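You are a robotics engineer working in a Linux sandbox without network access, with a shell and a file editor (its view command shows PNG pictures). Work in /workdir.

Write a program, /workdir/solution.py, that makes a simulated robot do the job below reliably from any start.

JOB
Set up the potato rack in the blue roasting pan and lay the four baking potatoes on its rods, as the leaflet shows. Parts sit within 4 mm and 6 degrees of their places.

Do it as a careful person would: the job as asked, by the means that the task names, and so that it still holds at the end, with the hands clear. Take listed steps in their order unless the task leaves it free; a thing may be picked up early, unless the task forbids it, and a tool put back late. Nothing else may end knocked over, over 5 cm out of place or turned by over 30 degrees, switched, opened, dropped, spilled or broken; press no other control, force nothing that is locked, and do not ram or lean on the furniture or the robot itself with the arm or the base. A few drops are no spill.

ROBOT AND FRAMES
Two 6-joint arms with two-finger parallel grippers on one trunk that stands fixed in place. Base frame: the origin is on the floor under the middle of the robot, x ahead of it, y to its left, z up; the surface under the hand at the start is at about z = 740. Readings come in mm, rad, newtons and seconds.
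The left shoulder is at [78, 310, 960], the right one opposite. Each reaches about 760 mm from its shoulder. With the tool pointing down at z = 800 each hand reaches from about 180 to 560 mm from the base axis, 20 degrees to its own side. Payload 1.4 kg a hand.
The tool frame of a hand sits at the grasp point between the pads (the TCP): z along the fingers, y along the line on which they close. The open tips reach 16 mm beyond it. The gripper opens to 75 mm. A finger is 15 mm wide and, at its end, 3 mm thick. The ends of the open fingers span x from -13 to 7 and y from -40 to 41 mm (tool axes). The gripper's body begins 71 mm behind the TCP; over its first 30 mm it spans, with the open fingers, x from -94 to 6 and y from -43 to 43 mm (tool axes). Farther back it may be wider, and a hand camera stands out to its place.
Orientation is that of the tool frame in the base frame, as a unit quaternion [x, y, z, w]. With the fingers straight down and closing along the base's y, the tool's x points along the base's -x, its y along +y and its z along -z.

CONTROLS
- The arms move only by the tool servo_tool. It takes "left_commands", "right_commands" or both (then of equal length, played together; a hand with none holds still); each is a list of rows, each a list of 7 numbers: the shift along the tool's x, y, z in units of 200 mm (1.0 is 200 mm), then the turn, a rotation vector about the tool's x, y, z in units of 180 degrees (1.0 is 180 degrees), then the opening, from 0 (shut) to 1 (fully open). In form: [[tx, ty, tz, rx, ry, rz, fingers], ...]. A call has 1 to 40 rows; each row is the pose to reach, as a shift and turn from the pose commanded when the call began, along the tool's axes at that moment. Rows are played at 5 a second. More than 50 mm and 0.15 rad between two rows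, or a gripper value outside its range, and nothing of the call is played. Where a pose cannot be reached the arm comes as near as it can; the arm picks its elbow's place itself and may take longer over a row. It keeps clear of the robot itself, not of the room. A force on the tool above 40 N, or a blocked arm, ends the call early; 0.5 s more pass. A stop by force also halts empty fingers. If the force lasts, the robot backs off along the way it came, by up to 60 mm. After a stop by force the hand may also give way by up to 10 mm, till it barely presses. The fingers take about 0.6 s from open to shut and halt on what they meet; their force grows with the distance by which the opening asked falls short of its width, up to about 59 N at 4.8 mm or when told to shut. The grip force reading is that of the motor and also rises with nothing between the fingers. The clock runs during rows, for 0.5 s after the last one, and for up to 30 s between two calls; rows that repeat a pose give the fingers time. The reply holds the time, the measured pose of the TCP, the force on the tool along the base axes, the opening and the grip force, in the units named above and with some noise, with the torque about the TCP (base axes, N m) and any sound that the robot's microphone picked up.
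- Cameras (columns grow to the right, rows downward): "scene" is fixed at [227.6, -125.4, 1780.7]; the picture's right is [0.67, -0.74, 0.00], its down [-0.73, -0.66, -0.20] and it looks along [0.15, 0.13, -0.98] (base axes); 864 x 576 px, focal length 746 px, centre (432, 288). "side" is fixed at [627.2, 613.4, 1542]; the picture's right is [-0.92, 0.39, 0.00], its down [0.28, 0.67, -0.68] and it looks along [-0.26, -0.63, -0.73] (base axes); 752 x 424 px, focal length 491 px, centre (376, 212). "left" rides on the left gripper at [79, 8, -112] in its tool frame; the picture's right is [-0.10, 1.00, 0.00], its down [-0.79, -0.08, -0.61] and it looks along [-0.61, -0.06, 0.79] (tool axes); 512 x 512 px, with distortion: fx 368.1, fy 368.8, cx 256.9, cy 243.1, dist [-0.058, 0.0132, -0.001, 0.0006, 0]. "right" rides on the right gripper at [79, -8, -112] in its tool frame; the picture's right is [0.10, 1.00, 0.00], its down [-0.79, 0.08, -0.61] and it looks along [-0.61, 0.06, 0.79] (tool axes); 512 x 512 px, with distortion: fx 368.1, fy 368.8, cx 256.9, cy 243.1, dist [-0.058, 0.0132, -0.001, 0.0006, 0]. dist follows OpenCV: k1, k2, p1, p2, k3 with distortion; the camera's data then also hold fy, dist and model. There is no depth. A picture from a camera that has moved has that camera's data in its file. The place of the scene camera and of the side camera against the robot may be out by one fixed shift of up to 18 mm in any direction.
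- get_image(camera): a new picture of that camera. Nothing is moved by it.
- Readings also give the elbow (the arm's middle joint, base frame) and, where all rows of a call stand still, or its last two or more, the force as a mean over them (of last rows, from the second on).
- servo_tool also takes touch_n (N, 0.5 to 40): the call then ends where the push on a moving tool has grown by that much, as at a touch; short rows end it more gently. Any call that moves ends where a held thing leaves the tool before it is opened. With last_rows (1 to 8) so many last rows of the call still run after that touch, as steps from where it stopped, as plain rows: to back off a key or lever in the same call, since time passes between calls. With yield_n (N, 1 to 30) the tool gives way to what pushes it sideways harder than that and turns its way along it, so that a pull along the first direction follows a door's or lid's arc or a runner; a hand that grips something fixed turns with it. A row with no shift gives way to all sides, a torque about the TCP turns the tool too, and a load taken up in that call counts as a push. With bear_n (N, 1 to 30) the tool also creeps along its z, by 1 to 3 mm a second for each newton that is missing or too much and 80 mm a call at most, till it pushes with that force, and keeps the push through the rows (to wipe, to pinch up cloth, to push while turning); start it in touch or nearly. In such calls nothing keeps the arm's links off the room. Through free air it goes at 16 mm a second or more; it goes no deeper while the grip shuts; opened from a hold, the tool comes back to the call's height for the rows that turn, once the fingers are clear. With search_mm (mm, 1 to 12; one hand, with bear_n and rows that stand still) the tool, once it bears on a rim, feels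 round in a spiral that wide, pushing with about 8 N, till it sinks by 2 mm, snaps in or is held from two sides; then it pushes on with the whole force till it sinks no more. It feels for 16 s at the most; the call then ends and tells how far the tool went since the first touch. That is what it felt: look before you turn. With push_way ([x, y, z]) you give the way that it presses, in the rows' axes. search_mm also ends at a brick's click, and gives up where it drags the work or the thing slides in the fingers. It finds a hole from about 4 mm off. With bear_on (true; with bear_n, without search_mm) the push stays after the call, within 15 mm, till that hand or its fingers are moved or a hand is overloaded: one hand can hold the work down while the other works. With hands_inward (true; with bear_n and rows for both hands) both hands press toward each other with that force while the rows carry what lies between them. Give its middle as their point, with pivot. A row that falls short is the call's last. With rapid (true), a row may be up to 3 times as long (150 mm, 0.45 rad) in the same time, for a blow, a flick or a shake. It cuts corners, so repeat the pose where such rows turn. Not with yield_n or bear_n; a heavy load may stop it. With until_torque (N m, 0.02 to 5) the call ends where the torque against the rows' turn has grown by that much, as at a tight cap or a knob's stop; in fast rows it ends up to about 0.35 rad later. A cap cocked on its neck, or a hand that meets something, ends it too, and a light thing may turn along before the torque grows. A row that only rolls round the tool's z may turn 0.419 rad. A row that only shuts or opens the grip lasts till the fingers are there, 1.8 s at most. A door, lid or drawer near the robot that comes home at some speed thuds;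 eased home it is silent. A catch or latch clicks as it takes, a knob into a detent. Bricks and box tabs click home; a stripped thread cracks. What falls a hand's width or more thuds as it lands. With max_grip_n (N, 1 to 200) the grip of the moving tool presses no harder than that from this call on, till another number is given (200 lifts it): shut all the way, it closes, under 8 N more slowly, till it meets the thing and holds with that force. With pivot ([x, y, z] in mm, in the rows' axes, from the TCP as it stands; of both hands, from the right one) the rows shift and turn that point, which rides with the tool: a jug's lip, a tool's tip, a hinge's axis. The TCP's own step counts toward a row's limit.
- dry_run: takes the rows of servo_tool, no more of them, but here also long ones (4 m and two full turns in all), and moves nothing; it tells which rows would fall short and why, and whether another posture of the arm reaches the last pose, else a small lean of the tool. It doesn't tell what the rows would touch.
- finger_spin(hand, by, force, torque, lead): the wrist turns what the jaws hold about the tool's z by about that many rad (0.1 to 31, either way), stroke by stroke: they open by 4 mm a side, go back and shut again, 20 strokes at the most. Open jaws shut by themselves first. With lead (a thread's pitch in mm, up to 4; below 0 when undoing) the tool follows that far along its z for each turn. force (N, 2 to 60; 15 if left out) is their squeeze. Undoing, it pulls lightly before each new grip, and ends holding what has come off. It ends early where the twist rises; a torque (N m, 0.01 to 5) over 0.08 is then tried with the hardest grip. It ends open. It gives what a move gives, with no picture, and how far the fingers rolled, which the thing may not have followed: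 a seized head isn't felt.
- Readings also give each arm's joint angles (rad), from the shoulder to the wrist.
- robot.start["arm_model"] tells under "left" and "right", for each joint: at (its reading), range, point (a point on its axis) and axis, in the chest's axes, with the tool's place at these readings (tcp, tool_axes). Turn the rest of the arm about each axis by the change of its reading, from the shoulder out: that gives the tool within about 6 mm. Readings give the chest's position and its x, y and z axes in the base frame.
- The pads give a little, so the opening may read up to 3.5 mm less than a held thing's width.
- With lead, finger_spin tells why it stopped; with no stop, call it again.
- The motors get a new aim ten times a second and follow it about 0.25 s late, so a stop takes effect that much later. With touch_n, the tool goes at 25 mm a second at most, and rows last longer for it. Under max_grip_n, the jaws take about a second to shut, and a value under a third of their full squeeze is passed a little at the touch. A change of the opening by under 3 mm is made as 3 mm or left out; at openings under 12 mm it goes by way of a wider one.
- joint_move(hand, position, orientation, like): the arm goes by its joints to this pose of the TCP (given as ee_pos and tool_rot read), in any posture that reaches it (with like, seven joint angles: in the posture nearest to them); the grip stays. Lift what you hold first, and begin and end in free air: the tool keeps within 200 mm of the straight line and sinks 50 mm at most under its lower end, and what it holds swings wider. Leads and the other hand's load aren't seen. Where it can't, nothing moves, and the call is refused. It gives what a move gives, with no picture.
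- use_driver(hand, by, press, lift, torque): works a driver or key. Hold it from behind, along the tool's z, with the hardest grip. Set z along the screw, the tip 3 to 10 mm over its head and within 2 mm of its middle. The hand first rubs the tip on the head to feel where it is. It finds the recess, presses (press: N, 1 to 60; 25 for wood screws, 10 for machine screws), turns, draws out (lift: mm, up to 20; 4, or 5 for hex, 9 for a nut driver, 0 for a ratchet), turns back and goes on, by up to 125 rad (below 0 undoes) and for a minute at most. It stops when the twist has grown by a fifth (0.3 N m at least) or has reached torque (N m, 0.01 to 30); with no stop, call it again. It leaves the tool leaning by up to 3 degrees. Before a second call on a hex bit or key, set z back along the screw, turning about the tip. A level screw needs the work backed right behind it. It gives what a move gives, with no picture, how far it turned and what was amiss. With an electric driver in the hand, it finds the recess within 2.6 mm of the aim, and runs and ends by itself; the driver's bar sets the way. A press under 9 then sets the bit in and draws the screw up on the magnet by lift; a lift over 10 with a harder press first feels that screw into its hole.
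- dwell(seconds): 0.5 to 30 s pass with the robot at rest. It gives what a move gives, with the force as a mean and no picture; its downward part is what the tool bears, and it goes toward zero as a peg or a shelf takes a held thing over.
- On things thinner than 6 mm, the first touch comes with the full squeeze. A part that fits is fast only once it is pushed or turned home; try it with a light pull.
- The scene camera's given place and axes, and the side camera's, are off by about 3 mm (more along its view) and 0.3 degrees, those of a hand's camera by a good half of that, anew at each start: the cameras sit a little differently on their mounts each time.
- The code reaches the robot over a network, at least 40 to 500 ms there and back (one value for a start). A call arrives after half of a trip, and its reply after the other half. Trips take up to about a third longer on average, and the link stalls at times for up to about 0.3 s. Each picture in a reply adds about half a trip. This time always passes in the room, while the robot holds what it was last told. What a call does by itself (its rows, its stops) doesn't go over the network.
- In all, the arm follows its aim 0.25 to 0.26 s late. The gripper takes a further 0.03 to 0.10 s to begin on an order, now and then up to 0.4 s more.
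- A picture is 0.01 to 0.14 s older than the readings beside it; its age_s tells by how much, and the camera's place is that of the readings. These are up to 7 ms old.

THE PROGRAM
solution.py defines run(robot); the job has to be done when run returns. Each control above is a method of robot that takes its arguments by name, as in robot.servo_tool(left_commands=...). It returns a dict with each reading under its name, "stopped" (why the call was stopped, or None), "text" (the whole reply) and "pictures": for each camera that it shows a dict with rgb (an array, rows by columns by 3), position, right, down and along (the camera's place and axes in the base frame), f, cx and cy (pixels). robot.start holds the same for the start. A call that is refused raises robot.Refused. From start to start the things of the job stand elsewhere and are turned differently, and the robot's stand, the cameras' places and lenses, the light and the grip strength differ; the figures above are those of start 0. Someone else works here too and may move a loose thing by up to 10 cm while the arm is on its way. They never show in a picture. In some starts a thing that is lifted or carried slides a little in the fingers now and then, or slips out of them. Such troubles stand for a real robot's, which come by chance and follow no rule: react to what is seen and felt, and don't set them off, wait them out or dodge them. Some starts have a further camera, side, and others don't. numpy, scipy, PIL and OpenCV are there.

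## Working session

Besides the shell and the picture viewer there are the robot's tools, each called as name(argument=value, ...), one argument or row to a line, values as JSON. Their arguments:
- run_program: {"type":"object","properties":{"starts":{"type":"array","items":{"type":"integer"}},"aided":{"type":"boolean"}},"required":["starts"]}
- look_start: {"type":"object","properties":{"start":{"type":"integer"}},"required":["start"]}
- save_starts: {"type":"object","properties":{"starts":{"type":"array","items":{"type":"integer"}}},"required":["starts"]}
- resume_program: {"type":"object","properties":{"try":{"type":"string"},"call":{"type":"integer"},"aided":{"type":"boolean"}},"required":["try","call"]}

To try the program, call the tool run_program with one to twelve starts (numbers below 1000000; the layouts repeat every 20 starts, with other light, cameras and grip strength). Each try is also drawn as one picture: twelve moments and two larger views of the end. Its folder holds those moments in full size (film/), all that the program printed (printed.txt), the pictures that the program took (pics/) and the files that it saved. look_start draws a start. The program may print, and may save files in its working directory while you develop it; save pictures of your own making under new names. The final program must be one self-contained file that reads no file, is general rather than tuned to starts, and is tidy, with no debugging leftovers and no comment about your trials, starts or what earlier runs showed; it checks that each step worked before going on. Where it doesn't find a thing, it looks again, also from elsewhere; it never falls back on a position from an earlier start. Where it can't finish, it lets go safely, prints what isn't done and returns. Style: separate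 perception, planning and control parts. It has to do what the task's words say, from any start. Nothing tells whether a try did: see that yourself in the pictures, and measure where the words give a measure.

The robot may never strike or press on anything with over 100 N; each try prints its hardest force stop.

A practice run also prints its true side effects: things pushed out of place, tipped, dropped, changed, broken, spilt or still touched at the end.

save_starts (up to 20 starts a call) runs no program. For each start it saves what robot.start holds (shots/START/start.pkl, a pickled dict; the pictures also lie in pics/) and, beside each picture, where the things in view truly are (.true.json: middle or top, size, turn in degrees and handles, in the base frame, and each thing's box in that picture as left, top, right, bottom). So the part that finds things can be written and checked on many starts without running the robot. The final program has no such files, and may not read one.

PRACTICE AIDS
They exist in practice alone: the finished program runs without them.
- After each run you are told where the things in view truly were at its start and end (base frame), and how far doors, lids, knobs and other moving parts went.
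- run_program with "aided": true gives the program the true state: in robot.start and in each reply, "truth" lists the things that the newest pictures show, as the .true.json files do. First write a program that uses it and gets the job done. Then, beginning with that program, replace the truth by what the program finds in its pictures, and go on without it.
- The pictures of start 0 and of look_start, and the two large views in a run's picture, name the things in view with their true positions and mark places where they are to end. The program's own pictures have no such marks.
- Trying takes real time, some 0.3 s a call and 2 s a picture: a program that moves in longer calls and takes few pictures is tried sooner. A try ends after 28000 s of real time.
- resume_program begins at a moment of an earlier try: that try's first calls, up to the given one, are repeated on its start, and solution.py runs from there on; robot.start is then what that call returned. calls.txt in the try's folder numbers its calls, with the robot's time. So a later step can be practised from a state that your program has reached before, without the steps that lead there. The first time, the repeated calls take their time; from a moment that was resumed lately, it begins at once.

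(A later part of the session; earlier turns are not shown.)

run_program(
  starts=[3,18,9,12,4],
  aided=true,
)

```text
start 3: the program ran to its end; ended at 988 s after 347 calls; force stops 0; side effects: none; picture: runs/032_start3/film.png
truly, at the start (base frame, mm): roasting pan middle [535.0, 0.0, 754.0], turned -90.0 degrees; notched plate middle [331.0, -12.0, 772.0], turned -96.0 degrees; notched plate middle [379.0, -17.0, 772.0], turned -96.0 degrees; rack rod middle [453.0, -218.0, 762.0], turned -8.0 degrees; rack rod middle [448.0, -251.0, 762.0], turned -8.0 degrees; rack rod middle [443.0, -284.0, 762.0], turned -8.0 degrees; rack rod middle [438.0, -316.0, 762.0], turned -8.0 degrees; baking potato middle [434.0, 190.0, 760.0], turned -6.0 degrees; baking potato middle [436.0, 288.0, 760.0], turned 175.0 degrees; baking potato middle [561.0, 200.0, 760.0], turned -178.0 degrees; baking potato middle [560.0, 278.0, 760.0], turned 7.0 degrees; plate holder middle [355.0, -15.0, 749.0], turned -96.0 degrees; rod rest middle [445.0, -268.0, 751.0], turned -98.0 degrees; spacer sleeve middle [380.0, -480.0, 761.0], turned -90.0 degrees; ricing disc middle [480.0, -450.0, 761.0], turned -90.0 degrees; disc rest middle [480.0, -450.0, 750.0], turned -90.0 degrees
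truly, at the end (base frame, mm): roasting pan middle [505.0, 5.0, 754.0], turned -90.0 degrees; notched plate middle [505.0, -105.0, 770.0], turned 180.0 degrees; notched plate middle [387.0, -22.0, 760.0], turned -88.0 degrees; rack rod middle [453.0, -218.0, 762.0], turned -8.0 degrees; rack rod middle [448.0, -251.0, 762.0], turned -8.0 degrees; rack rod middle [443.0, -284.0, 762.0], turned -8.0 degrees; rack rod middle [438.0, -316.0, 762.0], turned -8.0 degrees; baking potato middle [434.0, 190.0, 760.0], turned -6.0 degrees; baking potato middle [436.0, 288.0, 760.0], turned 175.0 degrees; baking potato middle [561.0, 200.0, 760.0], turned -178.0 degrees; baking potato middle [560.0, 278.0, 760.0], turned 7.0 degrees; spacer sleeve middle [380.0, -480.0, 761.0], turned -90.0 degrees; spacer sleeve middle [380.0, -550.0, 761.0], turned -90.0 degrees; ricing disc middle [480.0, -450.0, 761.0], turned -90.0 degrees; disc rest middle [480.0, -450.0, 750.0], turned -90.0 degrees; press plunger middle [480.0, -550.0, 797.0], turned -90.0 degrees
INJECT topple right 21
Trouble with the right plate: injected
Trouble with the right plate: the plate has slid in the fingers
Trouble with the right plate: the fingers didn't get hold of the plate
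Trouble with the right plate: no free way for the left arm
Trouble with the left plate: the plate lay where the fingers couldn't get round it
Trouble with the left plate: the plate lay where the fingers couldn't get round it
Trouble with the left plate: no plate is to be found that the fingers can get at
Trouble with the left plate: no plate is to be found that the fingers can get at
Trouble with the left plate: no plate is to be found that the fingers can get at
Trouble with the left plate: no plate is to be found that the fingers can get at
Trouble with the left plate: no plate is to be found that the fingers can get at
Trouble with the left plate: no plate is to be found that the fingers can get at
left to do 1

start 18: the program ran to its end; ended at 655 s after 223 calls; force stops 0; side effects: none; picture: runs/032_start18/film.png
truly, at the start (base frame, mm): roasting pan middle [584.0, -7.0, 754.0], turned -90.0 degrees; notched plate middle [382.0, -47.0, 772.0], turned -95.0 degrees; notched plate middle [429.0, -50.0, 772.0], turned -95.0 degrees; rack rod middle [476.0, -184.0, 762.0], turned 2.0 degrees; rack rod middle [476.0, -217.0, 762.0], turned 2.0 degrees; rack rod middle [477.0, -250.0, 762.0], turned 2.0 degrees; rack rod middle [478.0, -283.0, 762.0], turned 2.0 degrees; baking potato middle [484.0, 190.0, 760.0], turned -6.0 degrees; baking potato middle [486.0, 288.0, 760.0], turned 175.0 degrees; baking potato middle [611.0, 200.0, 760.0], turned -178.0 degrees; baking potato middle [610.0, 278.0, 760.0], turned 7.0 degrees; spacer sleeve middle [430.0, -480.0, 761.0], turned -90.0 degrees; spacer sleeve middle [430.0, -550.0, 761.0], turned -90.0 degrees; ricing disc middle [530.0, -450.0, 761.0], turned -90.0 degrees; disc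 rest middle [530.0, -450.0, 750.0], turned -90.0 degrees; press plunger middle [530.0, -550.0, 797.0], turned -90.0 degrees
truly, at the end (base frame, mm): roasting pan middle [584.0, -7.0, 754.0], turned -90.0 degrees; notched plate middle [584.0, -117.0, 770.0], turned -180.0 degrees; notched plate middle [459.0, -59.0, 742.0], turned -94.0 degrees; rack rod middle [476.0, -184.0, 762.0], turned 2.0 degrees; rack rod middle [476.0, -217.0, 762.0], turned 2.0 degrees; rack rod middle [477.0, -250.0, 762.0], turned 2.0 degrees; rack rod middle [478.0, -283.0, 762.0], turned 2.0 degrees; baking potato middle [484.0, 190.0, 760.0], turned -6.0 degrees; baking potato middle [486.0, 288.0, 760.0], turned 175.0 degrees; baking potato middle [611.0, 200.0, 760.0], turned -178.0 degrees; baking potato middle [610.0, 278.0, 760.0], turned 7.0 degrees; spacer sleeve middle [430.0, -480.0, 761.0], turned -90.0 degrees; spacer sleeve middle [430.0, -550.0, 761.0], turned -90.0 degrees; ricing disc middle [530.0, -450.0, 761.0], turned -90.0 degrees; disc rest middle [530.0, -450.0, 750.0], turned -90.0 degrees; press plunger middle [530.0, -550.0, 797.0], turned -90.0 degrees
INJECT topple right 20
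Trouble with the right plate: injected
Trouble with the left plate: the plate lay where the fingers couldn't get round it
Trouble with the left plate: the plate lay where the fingers couldn't get round it
Trouble with the left plate: the plate lay where the fingers couldn't get round it
Trouble with the left plate: the plate lay where the fingers couldn't get round it
Trouble with the left plate: the plate lay where the fingers couldn't get round it
Trouble with the left plate: the plate lay where the fingers couldn't get round it
Trouble with the left plate: the plate lay where the fingers couldn't get round it
Trouble with the left plate: the plate lay where the fingers couldn't get round it
left to do 1

start 9: the program ran to its end; ended at 413 s after 188 calls; force stops 0; side effects: none; picture: runs/032_start9/film.png
truly, at the start (base frame, mm): roasting pan middle [585.0, 50.0, 754.0], turned -90.0 degrees; notched plate middle [395.0, -10.0, 772.0], turned -102.0 degrees; notched plate middle [442.0, -20.0, 772.0], turned -102.0 degrees; rack rod middle [497.0, -172.0, 762.0], turned 11.0 degrees; rack rod middle [503.0, -204.0, 762.0], turned 11.0 degrees; rack rod middle [510.0, -237.0, 762.0], turned 11.0 degrees; rack rod middle [516.0, -269.0, 762.0], turned 11.0 degrees; baking potato middle [484.0, 240.0, 760.0], turned -6.0 degrees; baking potato middle [486.0, 338.0, 760.0], turned 175.0 degrees; baking potato middle [611.0, 250.0, 760.0], turned -178.0 degrees; baking potato middle [610.0, 328.0, 760.0], turned 7.0 degrees; spacer sleeve middle [430.0, -430.0, 761.0], turned -90.0 degrees; spacer sleeve middle [430.0, -500.0, 761.0], turned -90.0 degrees; ricing disc middle [530.0, -400.0, 761.0], turned -90.0 degrees; press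 plunger middle [530.0, -500.0, 797.0], turned -90.0 degrees; disc rest middle [530.0, -400.0, 750.0], turned -90.0 degrees
truly, at the end (base frame, mm): roasting pan middle [585.0, 50.0, 754.0], turned -90.0 degrees; notched plate middle [584.0, -60.0, 770.0], turned 180.0 degrees; notched plate middle [584.0, 160.0, 770.0], turned 0.0 degrees; rack rod middle [497.0, -172.0, 762.0], turned 11.0 degrees; rack rod middle [503.0, -204.0, 762.0], turned 11.0 degrees; rack rod middle [510.0, -237.0, 762.0], turned 11.0 degrees; rack rod middle [516.0, -269.0, 762.0], turned 11.0 degrees; baking potato middle [484.0, 240.0, 760.0], turned -6.0 degrees; baking potato middle [486.0, 338.0, 760.0], turned 175.0 degrees; baking potato middle [611.0, 250.0, 760.0], turned -178.0 degrees; baking potato middle [610.0, 328.0, 760.0], turned 7.0 degrees; spacer sleeve middle [430.0, -430.0, 761.0], turned -90.0 degrees; spacer sleeve middle [430.0, -500.0, 761.0], turned -90.0 degrees; ricing disc middle [530.0, -400.0, 761.0], turned -90.0 degrees; press plunger middle [530.0, -500.0, 797.0], turned -90.0 degrees; disc rest middle [530.0, -400.0, 750.0], turned -90.0 degrees
INJECT topple right 21
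Trouble with the right plate: injected
INJECT slide left
Trouble with the left plate: the plate has slid in the fingers
left to do 0

start 12: the program ran to its end; ended at 584 s after 226 calls; force stops 0; side effects: none; picture: runs/032_start12/film.png
truly, at the start (base frame, mm): roasting pan middle [576.0, -63.0, 754.0], turned -90.0 degrees; notched plate middle [397.0, -96.0, 772.0], turned -97.0 degrees; notched plate middle [444.0, -102.0, 772.0], turned -97.0 degrees; rack rod middle [540.0, -285.0, 762.0], turned -18.0 degrees; rack rod middle [529.0, -317.0, 762.0], turned -18.0 degrees; rack rod middle [519.0, -348.0, 762.0], turned -18.0 degrees; rack rod middle [509.0, -379.0, 762.0], turned -18.0 degrees; baking potato middle [484.0, 140.0, 760.0], turned -6.0 degrees; baking potato middle [486.0, 238.0, 760.0], turned 175.0 degrees; baking potato middle [611.0, 150.0, 760.0], turned -178.0 degrees; baking potato middle [610.0, 228.0, 760.0], turned 7.0 degrees; spacer sleeve middle [430.0, -530.0, 761.0], turned -90.0 degrees; spacer sleeve middle [430.0, -600.0, 761.0], turned -90.0 degrees; ricing disc middle [530.0, -500.0, 761.0], turned -90.0 degrees; disc rest middle [530.0, -500.0, 750.0], turned -90.0 degrees; press plunger middle [530.0, -600.0, 797.0], turned -90.0 degrees
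truly, at the end (base frame, mm): roasting pan middle [576.0, -63.0, 754.0], turned -90.0 degrees; notched plate middle [576.0, -173.0, 770.0], turned -180.0 degrees; notched plate middle [469.0, -105.0, 766.0], turned -99.0 degrees; rack rod middle [540.0, -285.0, 762.0], turned -18.0 degrees; rack rod middle [529.0, -317.0, 762.0], turned -18.0 degrees; rack rod middle [519.0, -348.0, 762.0], turned -18.0 degrees; rack rod middle [509.0, -379.0, 762.0], turned -18.0 degrees; baking potato middle [484.0, 140.0, 760.0], turned -6.0 degrees; baking potato middle [486.0, 238.0, 760.0], turned 175.0 degrees; baking potato middle [611.0, 150.0, 760.0], turned -178.0 degrees; baking potato middle [610.0, 228.0, 760.0], turned 7.0 degrees; spacer sleeve middle [430.0, -530.0, 761.0], turned -90.0 degrees; spacer sleeve middle [430.0, -600.0, 761.0], turned -90.0 degrees; ricing disc middle [530.0, -500.0, 761.0], turned -90.0 degrees; disc rest middle [530.0, -500.0, 750.0], turned -90.0 degrees; rod rest middle [524.0, -333.0, 751.0], turned -108.0 degrees
INJECT topple right 14
Trouble with the right plate: injected
Trouble with the left plate: the plate lay where the fingers couldn't get round it
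Trouble with the left plate: the fingers didn't get hold of the plate
Trouble with the left plate: the fingers didn't get hold of the plate
Trouble with the left plate: the plate lay where the fingers couldn't get round it
Trouble with the left plate: no plate is to be found that the fingers can get at
Trouble with the left plate: no plate is to be found that the fingers can get at
Trouble with the left plate: the fingers didn't get hold of the plate
Trouble with the left plate: no plate is to be found that the fingers can get at
left to do 1

start 4: the program ran to its end; ended at 460 s after 212 calls; force stops 0; side effects: none; picture: runs/032_start4/film.png
truly, at the start (base frame, mm): roasting pan middle [564.0, -57.0, 754.0], turned -93.0 degrees; notched plate middle [390.0, -11.0, 772.0], turned -92.0 degrees; notched plate middle [438.0, -13.0, 772.0], turned -92.0 degrees; rack rod middle [539.0, -283.0, 762.0], turned -12.0 degrees; rack rod middle [532.0, -315.0, 762.0], turned -12.0 degrees; rack rod middle [525.0, -347.0, 762.0], turned -12.0 degrees; rack rod middle [518.0, -380.0, 762.0], turned -12.0 degrees; baking potato middle [484.0, 140.0, 760.0], turned -6.0 degrees; baking potato middle [486.0, 238.0, 760.0], turned 175.0 degrees; baking potato middle [611.0, 150.0, 760.0], turned -178.0 degrees; baking potato middle [610.0, 228.0, 760.0], turned 7.0 degrees; spacer sleeve middle [430.0, -530.0, 761.0], turned -90.0 degrees; spacer sleeve middle [430.0, -600.0, 761.0], turned -90.0 degrees; ricing disc middle [530.0, -500.0, 761.0], turned -90.0 degrees; press plunger middle [530.0, -600.0, 797.0], turned -90.0 degrees; disc rest middle [530.0, -500.0, 750.0], turned -90.0 degrees
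truly, at the end (base frame, mm): roasting pan middle [564.0, -57.0, 754.0], turned -93.0 degrees; notched plate middle [559.0, -167.0, 770.0], turned 177.0 degrees; notched plate middle [569.0, 53.0, 770.0], turned -3.0 degrees; rack rod middle [539.0, -283.0, 762.0], turned -12.0 degrees; rack rod middle [532.0, -315.0, 762.0], turned -12.0 degrees; rack rod middle [525.0, -347.0, 762.0], turned -12.0 degrees; rack rod middle [518.0, -380.0, 762.0], turned -12.0 degrees; baking potato middle [484.0, 140.0, 760.0], turned -6.0 degrees; baking potato middle [486.0, 238.0, 760.0], turned 175.0 degrees; baking potato middle [611.0, 150.0, 760.0], turned -178.0 degrees; baking potato middle [610.0, 228.0, 760.0], turned 7.0 degrees; spacer sleeve middle [430.0, -530.0, 761.0], turned -90.0 degrees; spacer sleeve middle [430.0, -600.0, 761.0], turned -90.0 degrees; ricing disc middle [530.0, -500.0, 761.0], turned -90.0 degrees; disc rest middle [530.0, -500.0, 750.0], turned -90.0 degrees; rod rest middle [528.0, -332.0, 751.0], turned -102.0 degrees
INJECT topple right 17
Trouble with the right plate: injected
INJECT slide left
Trouble with the left plate: the plate has slid in the fingers
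Trouble with the left plate: the plate has slid in the fingers
left to do 0
```

```bash
cd /workdir && for s in 3 18 9 12 4; do echo "== $s"; grep -v "^   fit" runs/032_start$s/log.txt | grep "INJECT\|TROUBLE\|found loose\|grip plan\|^dragged\|MOVED" | cut -c1-125 | head -18; done
```

```text
== 3
INJECT topple right 21
TROUBLE the right plate injected 9
MOVED pan [-27.72   4.68   0.36   0.     0.     0.4 ]
found loose 10 [-98.38 -28.4   25.64  65.15  53.37  67.87] ('TRUE', [-100.0, -29.0, 28.0], -100, 79)
grip plan right None
TROUBLE the right plate the plate has slid in the fingers 15
found loose 15 [-98.42 -28.48  25.96  65.1   53.52  67.87] ('TRUE', [-100.0, -29.0, 28.0], -100, 79)
found loose 18 [-135.75  -21.99   41.82    0.51    1.24   83.38] ('TRUE', [-137.0, -22.0, 44.0], -97, 0)
grip plan left [ 68.     9.95  27.05 -84.     0.     0.  ]
TROUBLE the right plate the fingers didn't get hold of the plate 21
found loose 21 [-119.43  -31.61   26.62   60.67   52.89   70.07] ('TRUE', [-121.0, -32.0, 28.0], -98, 75)
found loose 24 [-119.47  -31.49   26.33   60.61   52.75   70.17] ('TRUE', [-121.0, -32.0, 28.0], -98, 75)
grip plan left None
grip plan left [-38.  -14.5  26.   90.    0.    0. ]
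TROUBLE the right plate no free way for the left arm 27
found loose 38 [-106.81  -31.45   26.54   65.29   59.55   72.21] ('TRUE', [-107.0, -30.0, 26.0], -93, 79)
grip plan right None
dragged [-18.98   0.96  -0.  ] [-16.61   2.3   -5.7 ] [2.2, 1.7, 1.7]
== 18
INJECT topple right 20
TROUBLE the right plate injected 9
found loose 9 [-117.44  -52.59    2.66   66.21   61.64   68.62] ('TRUE', [-116.0, -53.0, 2.0], -94, 90)
grip plan right None
found loose 19 [-117.84  -52.09    2.85   66.39   61.73   68.89] ('TRUE', [-116.0, -53.0, 2.0], -94, 90)
grip plan right None
dragged [-35.88   2.89  -0.  ] [-34.56   5.79   7.78] [2.5, 0.4, -0.5]
TROUBLE the left plate the plate lay where the fingers couldn't get round it 22
MOVED holder [-13.48   1.57  -0.     0.     0.    -1.56]
found loose 22 [-117.16  -52.2     4.2    72.87   68.03   64.72] ('TRUE', [-116.0, -53.0, 2.0], -94, 90)
grip plan right None
dragged [-35.88   2.95   0.  ] [-34.51   3.03  -2.21] [3.2, 2.1, -1.0]
TROUBLE the left plate the plate lay where the fingers couldn't get round it 25
found loose 25 [-118.39  -52.16    3.97   72.84   68.08   64.89] ('TRUE', [-118.0, -53.0, 2.0], -94, 90)
grip plan right None
dragged [-35.89   2.87   0.  ] [-33.15   3.95  -1.55] [2.8, 1.1, -0.7]
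TROUBLE the left plate the plate lay where the fingers couldn't get round it 28
found loose 28 [-119.89  -52.09    4.42   73.29   67.92   65.05] ('TRUE', [-120.0, -52.0, 2.0], -94, 90)
== 9
INJECT topple right 21
TROUBLE the right plate injected 9
found loose 9 [-121.43  -85.28   24.13   63.92   52.47   65.56] ('TRUE', [-122.0, -84.0, 26.0], -101, 77)
grip plan right None
found loose 22 [-122.71  -85.42   24.84   64.36   53.07   65.18] ('TRUE', [-123.0, -84.0, 26.0], -101, 78)
grip plan right [-38.     9.78  28.08 -78.     0.     0.  ]
INJECT slide left
TROUBLE the left plate the plate has slid in the fingers 28
found loose 28 [-178.05  -64.32   41.9     2.41    2.83   79.94] ('TRUE', [-176.0, -63.0, 44.0], -100, 0)
grip plan left [-38.   0.  36.   0. -20.   0.]
== 12
INJECT topple right 14
TROUBLE the right plate injected 9
found loose 9 [-105.04  -41.74   28.32   71.44   61.68   66.44] ('TRUE', [-105.0, -43.0, 27.0], -97, 79)
grip plan right None
found loose 19 [-104.45  -41.09   25.84   65.46   56.76   69.06] ('TRUE', [-105.0, -43.0, 27.0], -97, 79)
grip plan right None
dragged [-18.81   2.69  -0.  ] [-17.52   1.93  -2.79] [3.1, 1.4, 0.4]
TROUBLE the left plate the plate lay where the fingers couldn't get round it 22
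found loose 22 [-105.09  -40.76   25.74   64.57   56.72   69.7 ] ('TRUE', [-106.0, -42.0, 27.0], -96, 79)
grip plan right [ 38.  -14.5  26.   90.    0.    0. ]
TROUBLE the left plate the fingers didn't get hold of the plate 25
found loose 25 [-112.58  -38.98   24.92   63.23   55.81   69.45] ('TRUE', [-114.0, -41.0, 25.0], -96, 78)
grip plan right [-38.    14.42  27.52 -84.     0.     0.  ]
TROUBLE the left plate the fingers didn't get hold of the plate 28
MOVED holder [-11.86   1.16  -0.     0.     0.    -2.29]
found loose 28 [-118.67  -40.36   10.38   90.82   79.82   53.54] ('TRUE', [-119.0, -43.0, 14.0], -97, 114)
grip plan right None
dragged [-35.71   4.54   0.  ] [-50.78   8.25   1.06] [3.1, 0.3, 0.1]
== 4
INJECT topple right 17
TROUBLE the right plate injected 9
found loose 9 [-102.38   37.2    26.19   59.05   59.41   74.91] ('TRUE', [-103.1, 36.7, 26.0], -90, 76)
grip plan right None
found loose 19 [-103.02   38.08   25.75   59.29   59.46   75.04] ('TRUE', [-103.1, 36.7, 26.0], -90, 76)
grip plan right [-38.     9.78  28.08 -78.     0.     0.  ]
INJECT slide left
TROUBLE the left plate the plate has slid in the fingers 25
found loose 25 [-166.72   39.73   41.78    6.97    7.72   91.41] ('TRUE', [-162.2, 38.6, 44.0], -88, 0)
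grip plan left [-38.   0.  36.   0. -26.   0.]
TROUBLE the left plate the plate has slid in the fingers 29
found loose 29 [-167.48   39.23   42.36   -6.94    6.34  -88.46] ('TRUE', [-163.2, 38.5, 44.0], -89, 0)
grip plan left [-38.   0.  36.   0. -26.   0.]
```

```bash
cd /workdir && cat build.sh && wc -l src/* && cat src/55_station.py src/60_job.py
```

```text
#!/bin/bash
cd /workdir; cat src/*.py > lib.py; cat lib.py dbg.py ${1:-e1.py} > solution.py; echo "def note(*a): pass" >> lib.py; python3 -c "import ast;ast.parse(open('solution.py').read())"
   155 src/10_geometry.py
   288 src/20_view.py
   509 src/25_things.py
    99 src/30_calib.py
    95 src/35_scene.py
    63 src/36_stray.py
   263 src/40_plan.py
   157 src/45_world.py
   253 src/50_arm.py
   184 src/55_station.py
   622 src/60_job.py
  2688 total
class Station:
    """The two arms and what they know of the table; finds the things, at the start and after trouble."""

    LANDMARKS = ("pan", "holder", "rest")

    def __init__(self, robot):
        self.robot, self.room = robot, Room()
        self.calibration = Calibration({hand: Chain(robot.start, hand) for hand in HANDS})
        self.arms = {hand: Arm(robot, hand, self.calibration, self.room) for hand in HANDS}
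        self.arms["left"].other, self.arms["right"].other = self.arms["right"], self.arms["left"]
        self.scene_shift = np.eye(4)
        self.place = self.surveyed = self.first_overview = None

    def overview(self):
        view = View("scene", self.robot.get_image(camera="scene")["pictures"]["scene"])
        view.pose = self.scene_shift @ view.given
        return view

    def nearest_arm(self, point):
        return self.arms["left" if point[1] > 0 else "right"]

    def park(self, arm):
        T = pose(DOWN, (280, 440 * SIDE[arm.hand], 960))
        if norm(to_twist(inv(T) @ arm.tool) * [1, 1, 1, 100, 100, 100]) > 25:
            arm.travel(T)

    def look_at(self, arm, target, yaw, pitch, distance, row_angle, gap=25.0):
        """Takes a picture of a point from as near to the given way as the arm can."""
        arm.plan.other_arm = arm.other.plan.balls(arm.other.angles)
        changes = itertools.product((0, 12, -12, 25, -25, 45, -45), (0, 8, -8, 16, -16, 26), (0, -25, 30, 60))
        changes = sorted((abs(a) / 15 + abs(b) / 8 + abs(c) / 25, a, b, c) for a, b, c in changes)
        T = arm.plan.cheapest(((cost, aim_camera(arm.mount, target, yaw + a, pitch + b, distance + c, row_angle))
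                               for cost, a, b, c in changes), gap)
        if T is None:
            raise Trouble("the %s arm has no place to look from" % arm.hand)
        arm.travel(T)
        return arm.look()

    def look_round(self, enough):
        """Surveys the table from above and, till enough is found, through the hands' cameras."""
        overview = self.overview()
        found = survey(overview)
        if self.place is None:
            self.first_overview = overview
        for hand, y in (("left", 280), ("left", 40), ("right", -40), ("right", -300)):
            arm = self.arms[hand]
            if not enough(found) and arm.held is None:
                found = survey(self.look_at(arm, (500, y, TABLE_Z), 0, 0, 360, 10, 60), found)
                self.park(arm)
        return found

    def find_things(self):
        self.room.boxes, self.place = {}, None
        self.room.put(("unknown",), shift(0, 0, TABLE_Z), (300, -700, 0), (800, 500, 100))
        for arm in self.arms.values():
            arm.fingers(0)
            self.park(arm)
        found = self.look_round(lambda found: all(found[name] is not None for name in self.LANDMARKS))
        for name in self.LANDMARKS:
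            if found[name] is None:
                raise Trouble("the %s isn't to be seen" % name)
        place = Workplace(self.calibration, self.room, found)
        for arm in self.arms.values():
            self.calibrate(arm, place)
            self.park(arm)
        error = place.pan.pose @ inv(found["pan"])
        self.scene_shift = error @ self.scene_shift
        self.surveyed = {name: error @ found[name] for name in self.LANDMARKS}
        place.rest.moved_to(self.surveyed["rest"])
        place.potatoes = [Potato(error @ T) for T in found["potatoes"]]
        place.refresh()
        self.place = place

    def calibrate(self, arm, place):
        """Looks at the pan and the holder from several sides, coming nearer as the arm's errors become known."""
        ways = [(20, 0, 330, 0.1), (55, 5, 310, 0.25), (90, 15, 280, 0.4), (25, 25, 240, 0.1),
                (0, 5, 330, 0.1), (40, 15, 300, 0.1), (70, 5, 330, 0.2), (10, 20, 280, 0.1)]
        seen = 0
        for yaw, pitch, distance, share in ways:
            target = (1 - share) * place.pan.pose[:3, 3] + share * place.holder.pose[:3, 3] + [0, 0, 20]
            view = self.look_at(arm, target, -SIDE[arm.hand] * yaw, pitch, distance, 12, (70, 50, 40, 35)[seen])
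            if place.pan.sight(view) is not None or place.pan.find_again(view) is not None:
                place.holder.sight(view)
                place.refresh()
                seen += 1
            if seen == 4:
                return
        raise Trouble("the %s hand's camera doesn't find the pan" % arm.hand)

    def locate(self, arm, landmark):
        """Takes a closer look at a landmark that is known only from afar."""
        if landmark.vague:
            self.park(arm.other)
            view = self.look_at(arm, landmark.pose[:3, 3], heading(landmark.pose), 5, 340, 9)
            if landmark.sight(view) is None and landmark.find_again(view) is None:
                raise Trouble("the %s isn't to be seen" % landmark.name)
            self.place.refresh()

    def approach(self, arm, landmark, T):
        """Brings the tool to a pose in a landmark's frame, and returns the landmark's pose as seen from there."""
        self.locate(arm, landmark)
        arm.travel(landmark.pose @ T)
        seen = landmark.sight(arm.look())
        if seen is None and not self.place.loose:
            raise Trouble("the %s isn't where it was" % landmark.name)
        return landmark.pose if seen is None else seen

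    def find_loose(self, last):
        """Looks for a loose part near where it was last, from above and then from three sides; None if in vain."""
        place, part, overview = self.place, self.place.due, self.overview()
        likely = NewEdges(place.beside_rack(overview), self.first_overview, last[:3, 3], 250).likeliest(part, 6)
        note('likely',[(round(float(s),2),T[:3,3].round().tolist()) for s,T in likely[:3]],last[:3,3])
        for T in [T for score, T in likely[:1] if score > 0.25] + [last]:
            middle = apply(T, part.middle)
            arm = self.nearest_arm(middle)
            arm.fingers(0)
            views = [self.look_at(arm, middle, -SIDE[arm.hand] * yaw, 0, 310, 15, 35) for yaw in (0, 50, 100)]
            self.park(arm)
            guesses = [T for _, T in likely] + [last] + place.vacant()
            found = fit_loose(part, views, guesses, overview.eye, place.may_be_loose)
            if found is not None:
                note('found loose',views[0].index,tw(inv(place.pan.pose)@found@shift(*part.middle)),rel_near('notched' if part is PLATE else 'rack rod',apply(found,part.middle)))
                return found
        return None

    def withdraw(self):
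        """Brings both hands up and out of the way. What they hold goes back if their grip is in doubt."""
        for arm in self.arms.values():
            lost, arm.trust = arm.pause(), arm.trust - 1
            if arm.load is not None and arm.trust <= 0:
                lost = arm.put_back()
            if lost is not None:
                self.place.lose(lost)
            if arm.tool[2, 3] < TABLE_Z + 130:
                arm.rise(50)
        for arm in self.arms.values():
            self.park(arm)

    def take_stock(self):
        """Looks where the things are now, as some may have been moved or dropped."""
        place, held = self.place, self.place.in_hand
        found = self.look_round(lambda found: len(found["potatoes"]) + (held is not None) >= 4)
        for name in self.LANDMARKS:
            before, landmark = self.surveyed[name], getattr(place, name)
            if found[name] is not None:
                self.surveyed[name] = now = facing(found[name], before[:3, 0])
                if norm(to_twist(inv(before) @ now) * [1, 1, 0, 0, 0, 100]) > 6:
                    note('MOVED',name,tw(inv(before)@now))
                    landmark.moved_to(now)
                    continue
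            landmark.touched(2.5)
        potatoes = [] if held is None else [held]
        for T in found["potatoes"]:
            laid = [potato for potato in place.laid.values() if norm(potato.pose[:2, 3] - T[:2, 3]) < 10]
            potatoes.append(laid[0] if laid else Potato(T))
        place.potatoes = potatoes[:4]
        place.refresh()
        self.locate(min(self.arms.values(), key=lambda arm: arm.held is not None), place.pan)

    def attempt(self, step):
        """Runs a step, and after trouble takes stock and runs it again. Returns whether it got done."""
        for tries in range(step.PATIENCE):
            try:
                if tries:
                    self.withdraw()
                if tries and self.place is not None:
                    self.take_stock()
                step.run()
                return True
            except (Trouble, self.robot.Refused) as trouble:
                print("Trouble with %s: %s" % (step.name, trouble))
                note('TROUBLE',step.name,trouble,len(VIEWS))
        return False

    def stand_down(self):
        """Puts back what a hand still holds, and parks the arms."""
        for _ in range(3):
            with contextlib.suppress(Trouble, self.robot.Refused):
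                for arm in self.arms.values():
                    arm.trust = 0
                self.withdraw()
                return


# ======================================================================================
# THE JOB
#
# A step can be run again after trouble, and then goes on from the state that it finds.
# ======================================================================================


class Step:
    PATIENCE = 5

    def __init__(self, station, name):
        self.station, self.name = station, name

    @property
    def place(self):
        return self.station.place


class FindThings(Step):
    PATIENCE = 3

    def run(self):
        self.station.find_things()
        note('chi',self.station.calibration.solve(),'pan',tw(self.place.pan.pose),true('pan'))


class FitPart(Step):
    """Takes a part from its store, or from where it lies loose, and puts it in its seat in the pan."""

    PATIENCE = 8
    PART = LOAD = OPENING = NEAR_ENOUGH = None

    def __init__(self, station, name, hand, key, seat):
        super().__init__(station, name)
        self.arm, self.key, self.seat = station.arms[hand], key, seat
        self.depths = itertools.cycle((1.5, 3.5, 0))

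    def run(self):
        arm, place, fitted = self.arm, self.place, self.place.fitted[self.PART]
        self.station.park(arm.other)
        if self.key not in fitted and arm.held is None:
            found = self.find_loose() if arm.other.held is None else []
            for k in found:
                if self.PART.apart(place.loose[k], place.pan.pose @ self.seat) < self.NEAR_ENOUGH:
                    place.loose.pop(k)
                    fitted.append(self.key)
                    return
            self.fetch(found)
        if self.key not in fitted:
            self.put()
        if not self.check():
            fitted.remove(self.key)
            place.loose.append(place.pan.pose @ self.seat)
            raise Trouble("the %s isn't seen to be in its seat" % self.LOAD.name)

    def find_loose(self):
        """Looks for the loose parts, and returns the numbers of those that it finds."""
        place, found = self.place, []
        for k, last in enumerate(place.loose):
            T = self.station.find_loose(last)
            if T is not None:
                place.loose[k] = T
                found.append(k)
        place.refresh()
        return found

    def pick_up(self, arm, found, turns, grips, openings, load):
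        """Picks up one of the loose parts, if that arm's fingers can get at it with one of these grips."""
        for k in found:
            poses = [self.place.loose[k] @ pose(R) for R in turns]
            way = plan_grip(arm.plan, self.place.solids(), poses, grips, openings)
            note('grip plan',arm.hand,way and tw(way[1]@inv(pose(DOWN))))
            if way is not None:
                T, grip = way
                arm.fingers(openings[0])
                arm.travel(T @ grip @ shift(0, 0, -50))
                arm.line(T @ grip @ shift(0, 0, -9))
                arm.settle(np.eye(4), T @ grip @ shift(0, 0, -9), spread(2, 1.2, 1.2, 1, 2, 2))
                arm.line(T @ grip @ shift(0, 0, next(self.depths)), 4, False)
                note('down',tw(inv(T@grip)@arm.tool))
                arm.take(inv(grip), load)
                note('opening',arm.opening)
                self.lift(arm, k)
                return True
        return False

    def take_stored(self, grip, above, tolerance):
        arm, place, store = self.arm, self.place, self.place.store[self.PART]
        if not place.stored[self.PART]:
            raise Trouble("no %s is to be found that the fingers can get at" % self.LOAD.name)
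        source = facing(place.stored[self.PART][-1], (0.5, -SIDE[arm.hand], 0))
        arm.fingers(self.OPENING)
        source = self.station.approach(arm, store, lifted(source @ grip, above)) @ source
        arm.line(source @ grip)
        arm.settle(inv(grip), source, tolerance)
        store.touched()
        place.stored[self.PART].pop()
        place.loose.append(source)
        arm.take(inv(grip), self.LOAD)
        self.lift(arm, -1)

    def lift(self, arm, k):
        self.place.loose.pop(k)
        self.place.refresh()
        arm.rise(50)

    def seated(self):
        self.place.fitted[self.PART].append(self.key)
        self.place.refresh()

    def fetch(self, found):
        raise NotImplementedError

    def put(self):
        raise NotImplementedError

    def check(self):
        raise NotImplementedError


class SetPlate(FitPart):
    """Stands a plate in the pan's slots on the side of the arm.

    A plate that has fallen over is pinched across its width by the other hand, and passed on.
    """

    PART, OPENING, NEAR_ENOUGH = PLATE, 30, 12
    GRIP = (-38, 0, 36)
    LOAD = Load("plate", 2.6, 6.5, 200, 0.45, box_balls((-80, 0, 0), (80, 0, 52), 3))
    ACROSS = LOAD._replace(thinnest=45, thickest=53.5)
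    NEAR_CORNER, FAR_CORNER = shift(-76, 0, 0), shift(76, 0, 0)

    def __init__(self, station, hand):
        super().__init__(station, "the %s plate" % hand, hand, SIDE[hand], plate_seat(SIDE[hand]))
        self.side = SIDE[hand]

    def run(self):
        super().run()
        self.arm.fingers(0)

    def grips(self, *poses):
        """The grips on a plate's top with which the arm comes to its seat, and to these poses, with ease."""
        poses += (self.place.pan.pose @ self.seat,)
        pitches = [pitch for pitch in (20, 23, 26, 30)
                   if all(self.arm.plan.strain(lifted(T @ grasp(pitch, 0, self.GRIP), 45)) == 0 for T in poses)]
< truncated lines 345-532 >
...late(view, pan, side)
        if plate is None:
            raise Trouble("the plate isn't where it was")
        near, expected, far = (apply(T, (self.x, 0, ROD_SEAT - PAN_FLOOR))
                               for T in (plate, pan @ plate_seat(side), pan @ plate_seat(-side)))
        note('plate seen',view.index,near-expected)
        way = unit((far + (near - expected) / 2 - near) * [1, 1, 0])
        return flat_pose(*(near + 110 * way), np.arctan2(way[1], way[0]) / DEG)

    def put(self):
        """Sinks the rod along the shoulder's arc: centred lengthwise where its heads pass the plates'
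        tops, and sideways where its shaft enters the notches."""
        arm, tolerance, lead = self.arm, spread(1, 1.0, 3, 3, 0.5, 0.4), np.zeros(2)
        notches = self.stand_off() @ self.seat
        lean = inv(notches) @ arm.plan.leaning(notches, arm.held)
        arm.travel(arm.above(arm.held, lifted(notches @ lean, 3.5), 35))
        for _ in range(5):
            arm.line(arm.above(arm.held, lifted(notches @ lean, 3.5), 18))
            for _ in range(5):
                notches, point = self.see_notches(), arm.held @ inv(lean)
                arc = arm.chain.jacobian(arm.angles, notches)[:3, 1]
                if arm.settle(point, notches @ shift(*(lead - arc[:2] / arc[2] * [10, 4]), 3.5), tolerance, 18):
                    break
            note('aligned',_,round(tw(lean)[3]),tw(inv(notches)@arm.tool@point),rel_true('rack rod',arm))
            self.place.pan.touched(0.7)
            self.sink(point, notches)
            notches = self.see_notches()
            near, far = apply(inv(notches) @ arm.tool @ arm.held, [(-110, 0, 0), (110, 0, 0)])
            note('sunk',near+[110,0,0],far-[110,0,0],rel_true('rack rod',arm))
            if max(near[2], far[2]) < 6.5:
                break
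            lead = np.clip((lead - (near + far)[:2] / 2) / 2, -1.5, 1.5)
        else:
            raise Trouble("the rod doesn't go into its notches")
        self.seated()
        arm.let_go(18)
        arm.line(arm.tool @ shift(0, 0, -30))
        arm.line(arm.tool @ shift(12, 0, -35), 25)

    def sink(self, point, notches):
        """Sinks the rod till it is just above the bottom of the notches, or rests on something."""
        press = 0.0
        while press < 7:
            height = (inv(notches) @ self.arm.tool @ point)[2, 3]
            if height < 2.5:
                break
            came = self.arm.sink(point, height - 1, press)
            note('  sank',round(height,1),round(came,1),press)
            press += 2.0 if came > 1 else 3.0

    def check(self):
        """Looks across the rack, from where a rod that lies too high shows as out of line."""
        for yaw in (15, 35):
            pan = self.place.pan.pose
            view = self.station.look_at(self.arm, apply(pan, (0, 0, ROD_SEAT)), heading(pan) + yaw, 14, 260, 14)
            seen = self.place.see_pan(view)
            note('left',seen is not None,rel_true('rack rod',self.arm))
            if self.place.see_rod(view, pan if seen is None else seen, self.x):
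                return True
        return False


class LayPotatoes(Step):
    """Lays the potatoes on the rods, the far row first, and anew where one doesn't lie as it should.

    A potato that no arm can bring to its place in one go is handed on at the last place.
    """

    PATIENCE = 12
    PLACES = ((38, -52), (38, 52), (-38, -52), (-38, 52))
    RELAY = PLACES[-1]
    LOAD = Load("potato", 32, 64, 18, 1.0, box_balls((-44, 0, -24), (44, 0, 24), 24))
    BALANCE = pose(rot_z(0.7) @ rot_x(1.2) @ rot_y(2.2), (-0.4, -0.2, 0))

    def __init__(self, station):
        super().__init__(station, "the potatoes")
        self.move = None
        self.lays, self.failures = collections.Counter(), collections.Counter()
        self.leads = collections.defaultdict(lambda: np.zeros(2))

    def run(self):
        if self.move is not None:
            self.failures[self.move.hand, self.move.place, self.move.pitch] += 1
        if self.place.in_hand is not None:
            self.lay(self.move)
        for potato in self.place.potatoes:
            if not potato.known:
                self.inspect(potato)
        while True:
            for x in sorted({place[0] for place in self.place.laid}):
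                self.check_row(x)
            if self.next_move() is None:
                break
            for move in iter(self.next_move, None):
                note('MOVE',move.hand,self.place.potatoes.index(move.potato),move.place,'pitch',move.pitch,'roll',move.roll,'cost',round(move.cost,1))
                self.move = move
                self.take(move)
                self.lay(move)
                self.check_row(move.place[0])
                self.learn(move)
        missing = sum(place not in self.place.laid for place in self.PLACES)
        askew = sum(not potato.fits for potato in self.place.laid.values())
        if missing or askew:
            raise Trouble("%d not on the rods, %d lying askew" % (missing, askew))

    # ---- what to do next

    def learn(self, move):
        """Notes how to lead the aim, along the rods and across them, if this potato has to be laid here again."""
        lying = inv(self.place.pan.pose) @ move.potato.pose
        roll = np.arcsin(lying[2, 1]) / DEG - 1 if move.roll == 0 else 0
        self.leads[move.hand, move.place, move.potato] -= [(lying[1, 3] - move.place[1]) / 2, np.clip(roll / 6, -0.5, 0.5)]

    def next_move(self):
        laid, loose = self.place.laid, [potato for potato in self.place.potatoes if not potato.place]
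        empty = [place for place in self.PLACES[:3] if place not in laid]
        row = [place for place in empty if place[0] == empty[0][0]]
        askew = [([potato], [place], 0) for place, potato in laid.items() if not potato.fits and self.lays[place] < 10]
        if row and self.RELAY in laid:
            choices = [([laid[self.RELAY]], row, 0)] + askew
        else:
            choices = askew + [(loose, row, 0)] + [(loose, [self.RELAY], 15)] * (self.RELAY not in laid)
        for strain, (potatoes, places, roll) in itertools.product((0.45, 0.65, 0.85), choices):
            move = self.best_move(potatoes, places, roll, strain)
            if move is not None:
                return move
        return None

    def best_move(self, potatoes, places, most_roll, most_strain):
        def cost(move):
            in_the_way = len(places) > 1 and move.place[1] * SIDE[move.hand] > 0
            awkward = move.place == self.RELAY and upright(move.potato.pose, (1, 0, 0))[2, 1] > 0
            return move.cost + 1.5 * in_the_way - 0.6 * awkward - 2 * move.potato.on_rack

        moves = []
        for arm, potato, place in itertools.product(self.station.arms.values(), potatoes, places):
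            seat = facing(self.place.pan.pose @ potato_seat(place), (0, -SIDE[arm.hand], 0))
            moves.append(plan_potato(arm.plan, potato, place, seat, most_roll, most_strain, self.failures))
        return min(filter(None, moves), key=cost, default=None)

    # ---- looking

    def inspect(self, potato):
        """Gets to know a potato that has only been seen from afar."""
        arm = self.station.nearest_arm(potato.pose[:3, 3])
        self.station.park(arm.other)
        height = POTATO_SEAT if potato.on_rack else POTATO_HEIGHT
        potato.pose = lifted(potato.pose, self.station.calibration.table + height - potato.pose[2, 3])
        for yaw in (0, -35 * SIDE[arm.hand]):
            view = self.station.look_at(arm, potato.pose[:3, 3], yaw, 10, 200, 16)
            T=potato.pose #dev
            if potato.recognise(view, self.place.others(potato)):
                note('inspect',view.index,tw(inv(T)@potato.pose))
                self.place.refresh()
                return
        raise Trouble("a potato isn't where it was")

    def follow(self, view, potato, T, doubt):
        found = potato.follow(view, self.place.others(potato), T, doubt)
        note('potato',view.index,found,tw(inv(T)@potato.pose))
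        return found

    def see(self, arm, potato, doubt):
        view = arm.look()
        if not self.follow(view, potato, potato.pose, doubt):
            raise Trouble("the potato isn't where it was")
        potato.skin.learn(view, potato.pose)
        return view

    def track(self, arm, potato):
        """Finds how the potato sits in the fingers, and returns the view with it blanked out."""
        view = arm.look()
        tool = self.station.calibration.tool(view)
        found = self.follow(view, potato, tool @ arm.held, spread(3, 3, 3, 6, 3, 3))
        arm.hold(inv(tool) @ potato.pose if found else None)
        return view.without(potato.vertices)

    def see_rack(self, view, rack, doubt):
        """A better pose of the rack, unless the potatoes hide too much of it."""
        seen = self.place.see_rack(view, rack, doubt)
        return rack if seen is None else seen

    def check_row(self, x):
        """Looks whether the potatoes on one pair of rods lie as they should, or still do."""
        pan = self.place.pan.pose
        arm = self.station.nearest_arm(pan[:3, 3])
        self.station.park(arm.other)
        arm.fingers(0)
        target = apply(pan, (x, 0, POTATO_SEAT))
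        view = self.station.look_at(arm, target, heading(pan) - 10 * SIDE[arm.hand], 5, 230, 19)
        rack = self.place.see_rack(view, pan, spread(4, 4, 3, 0.5, 0.5, 0.7))
        if rack is None:
            raise Trouble("the rack isn't where it was")
        for place, potato in self.place.laid.items():
            if place[0] != x:
                continue
            if not self.follow(view, potato, rack @ inv(pan) @ potato.pose, spread(3, 2, 0.7, 6, 1.5, 2)):
                potato.place = None
                raise Trouble("a potato isn't where it was laid")
            lying = inv(rack) @ potato.pose
            error = to_twist(inv(potato_seat(place)) @ upright(lying @ POTATO_AXES, (0, 1, 0)))
            potato.pose = pan @ lying
            distance, angle = (6.0, 5.5) if potato.fits else (2.8, 5.0)
            potato.fits = norm(error[:2] * [1, 0.5]) < distance and norm(error[3:] * [1, 0.7, 1]) < angle * DEG
            note('laid',view.index,place,tw(inv(facing(pan@potato_seat(place),potato.pose[:3,0]))@potato.pose)[3:],lying[:3,3]-potato_seat(place)[:3,3],potato.fits,rel_place(place))

    # ---- handling

    def take(self, move):
        arm, potato, grip = self.station.arms[move.hand], move.potato, move.grip
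        self.station.park(arm.other)
        arm.fingers(68)
        arm.travel(potato.pose @ grip @ POTATO_APPROACH)
        self.see(arm, potato, spread(6, 6, 4, 2, 1, 2))
        arm.line(potato.pose @ grip @ shift(0, 0, -35), 20)
        arm.line(potato.pose @ grip, 8)
        view = self.see(arm, potato, spread(1, 1, 1, 0.5, 0.5, 0.5))
        close_up = Skin()
        close_up.learn(view, potato.pose)
        arm.settle(inv(grip), potato.pose, spread(2, 1.2, 1.5, 1.5, 2, 1.5))
        held = inv(arm.tool) @ potato.pose
        arm.take(shift(0, -held[1, 3], 0) @ held, self.LOAD)
        potato.place, potato.fits, potato.close_up, self.place.in_hand = None, False, close_up, potato
        self.place.refresh()
        arm.rise(50)
        self.track(arm, potato)

    def over_plate(self, arm, aim, place):
        """A potato's pose above and behind its aim, in which the camera sees the nearest plate past it."""
        def row_angle(T):
            _, down, ahead = apply(inv(T @ inv(arm.held) @ arm.mount), (place[0], np.copysign(110, place[1]), 55))
            return np.arctan2(-down, ahead) / DEG

        poses = [shift(0, 60 * SIDE[arm.hand], height) @ aim for height in range(50, 140, 5)]
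        return self.place.pan.pose @ min(poses, key=lambda T: abs(row_angle(T) - 24))

    def lay(self, move):
        arm, potato, place = self.station.arms[move.hand], move.potato, move.place
        along, across = np.clip(self.leads[arm.hand, place, potato], [-4, -1.2], [4, 1.2])
        seat = shift(0, along, 0) @ facing(potato_seat(place), (0, -SIDE[arm.hand], 0))
        turn = inv(arm.held) @ pose(DOWN) @ upright(pose(DOWN) @ arm.held, (1, 0, 0))
        aim = seat @ pose(rot_x(move.roll)) @ inv(turn) @ self.BALANCE @ shift(0, across, 0)
        aside = self.over_plate(arm, aim, place) @ turn
        arm.travel(arm.plan.leaning(aside, arm.held @ turn, 0.05) @ inv(arm.held @ turn))
        rack = self.see_rack(self.track(arm, potato), self.place.pan.pose, spread(4, 3, 3, 0.5, 0.5, 0.5))
        arm.travel(arm.above(arm.held, rack @ aim, 35))
        rack = self.see_rack(self.track(arm, potato), rack, spread(2.5, 0.4, 2, 0.2, 0.3, 0.3))
        rack = self.lower(arm, potato, rack, aim)
        potato.pose = arm.tool @ arm.held
        potato.place, self.place.in_hand = place, None
        self.lays[place] += 1
        arm.let_go(arm.opening + 6)
        arm.fingers(66)
        self.follow(arm.look(), potato, potato.pose, spread(3, 3, 3, 10, 3, 3))
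        note('settled',tw(turn@inv(rack@seat)@potato.pose),rel_place(place))
        potato.pose, potato.close_up = self.place.pan.pose @ inv(rack) @ potato.pose, None
        self.place.pan.touched(0.7)
        self.place.refresh()
        arm.line(arm.tool @ shift(0, 0, -50))

    def lower(self, arm, potato, rack, aim):
        """Sinks the potato to just above the rods, anew if it strays from midway between them."""
        tolerance = spread(1.2, 0.6, 2.5, 1.5, 1.5, 1.0)
        for tries in range(5):
            arm.line(arm.above(arm.held, rack @ aim, 8))
            for _ in range(6):
                rack = self.see_rack(self.track(arm, potato), rack, spread(1.5, 0.4, 1, 0.15, 0.2, 0.2))
                if arm.settle(arm.held, rack @ aim, tolerance, 7):
                    break
            note('aligned',_,round(arm.angles[2]/DEG),arm.miss(arm.held, rack @ aim, tolerance, 7)[0]*tolerance/spread(1,1,1,1,1,1))
            for _ in range(2):
                height = (inv(rack) @ arm.tool @ arm.held)[2, 3] - POTATO_SEAT
                if height > 2.0:
                    arm.sink(arm.held, height - 0.8)
            error = to_twist(inv(rack @ aim) @ arm.tool @ arm.held) / spread(1.8, 0.9, 4, 2.5, 3, 1.4)
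            note('sunk',tw(inv(rack@aim)@arm.tool@arm.held))
            if np.abs(error).max() < 1 + 0.2 * tries:
                return rack
        raise Trouble("the potato doesn't come down between the rods")


def run(robot):
    station = Station(robot)
    steps = [FindThings(station, "finding the things"), SetPlate(station, "right"), SetPlate(station, "left"),
             *(LayRod(station, number, x) for number, x in enumerate((-21, -55, 55, 21), 1)), LayPotatoes(station)]
    while steps and station.attempt(steps[0]):
        steps.pop(0)
    station.stand_down()
    print("Not done: %s." % ", ".join(step.name for step in steps) if steps else "The job is done.")
    return station #dev
```

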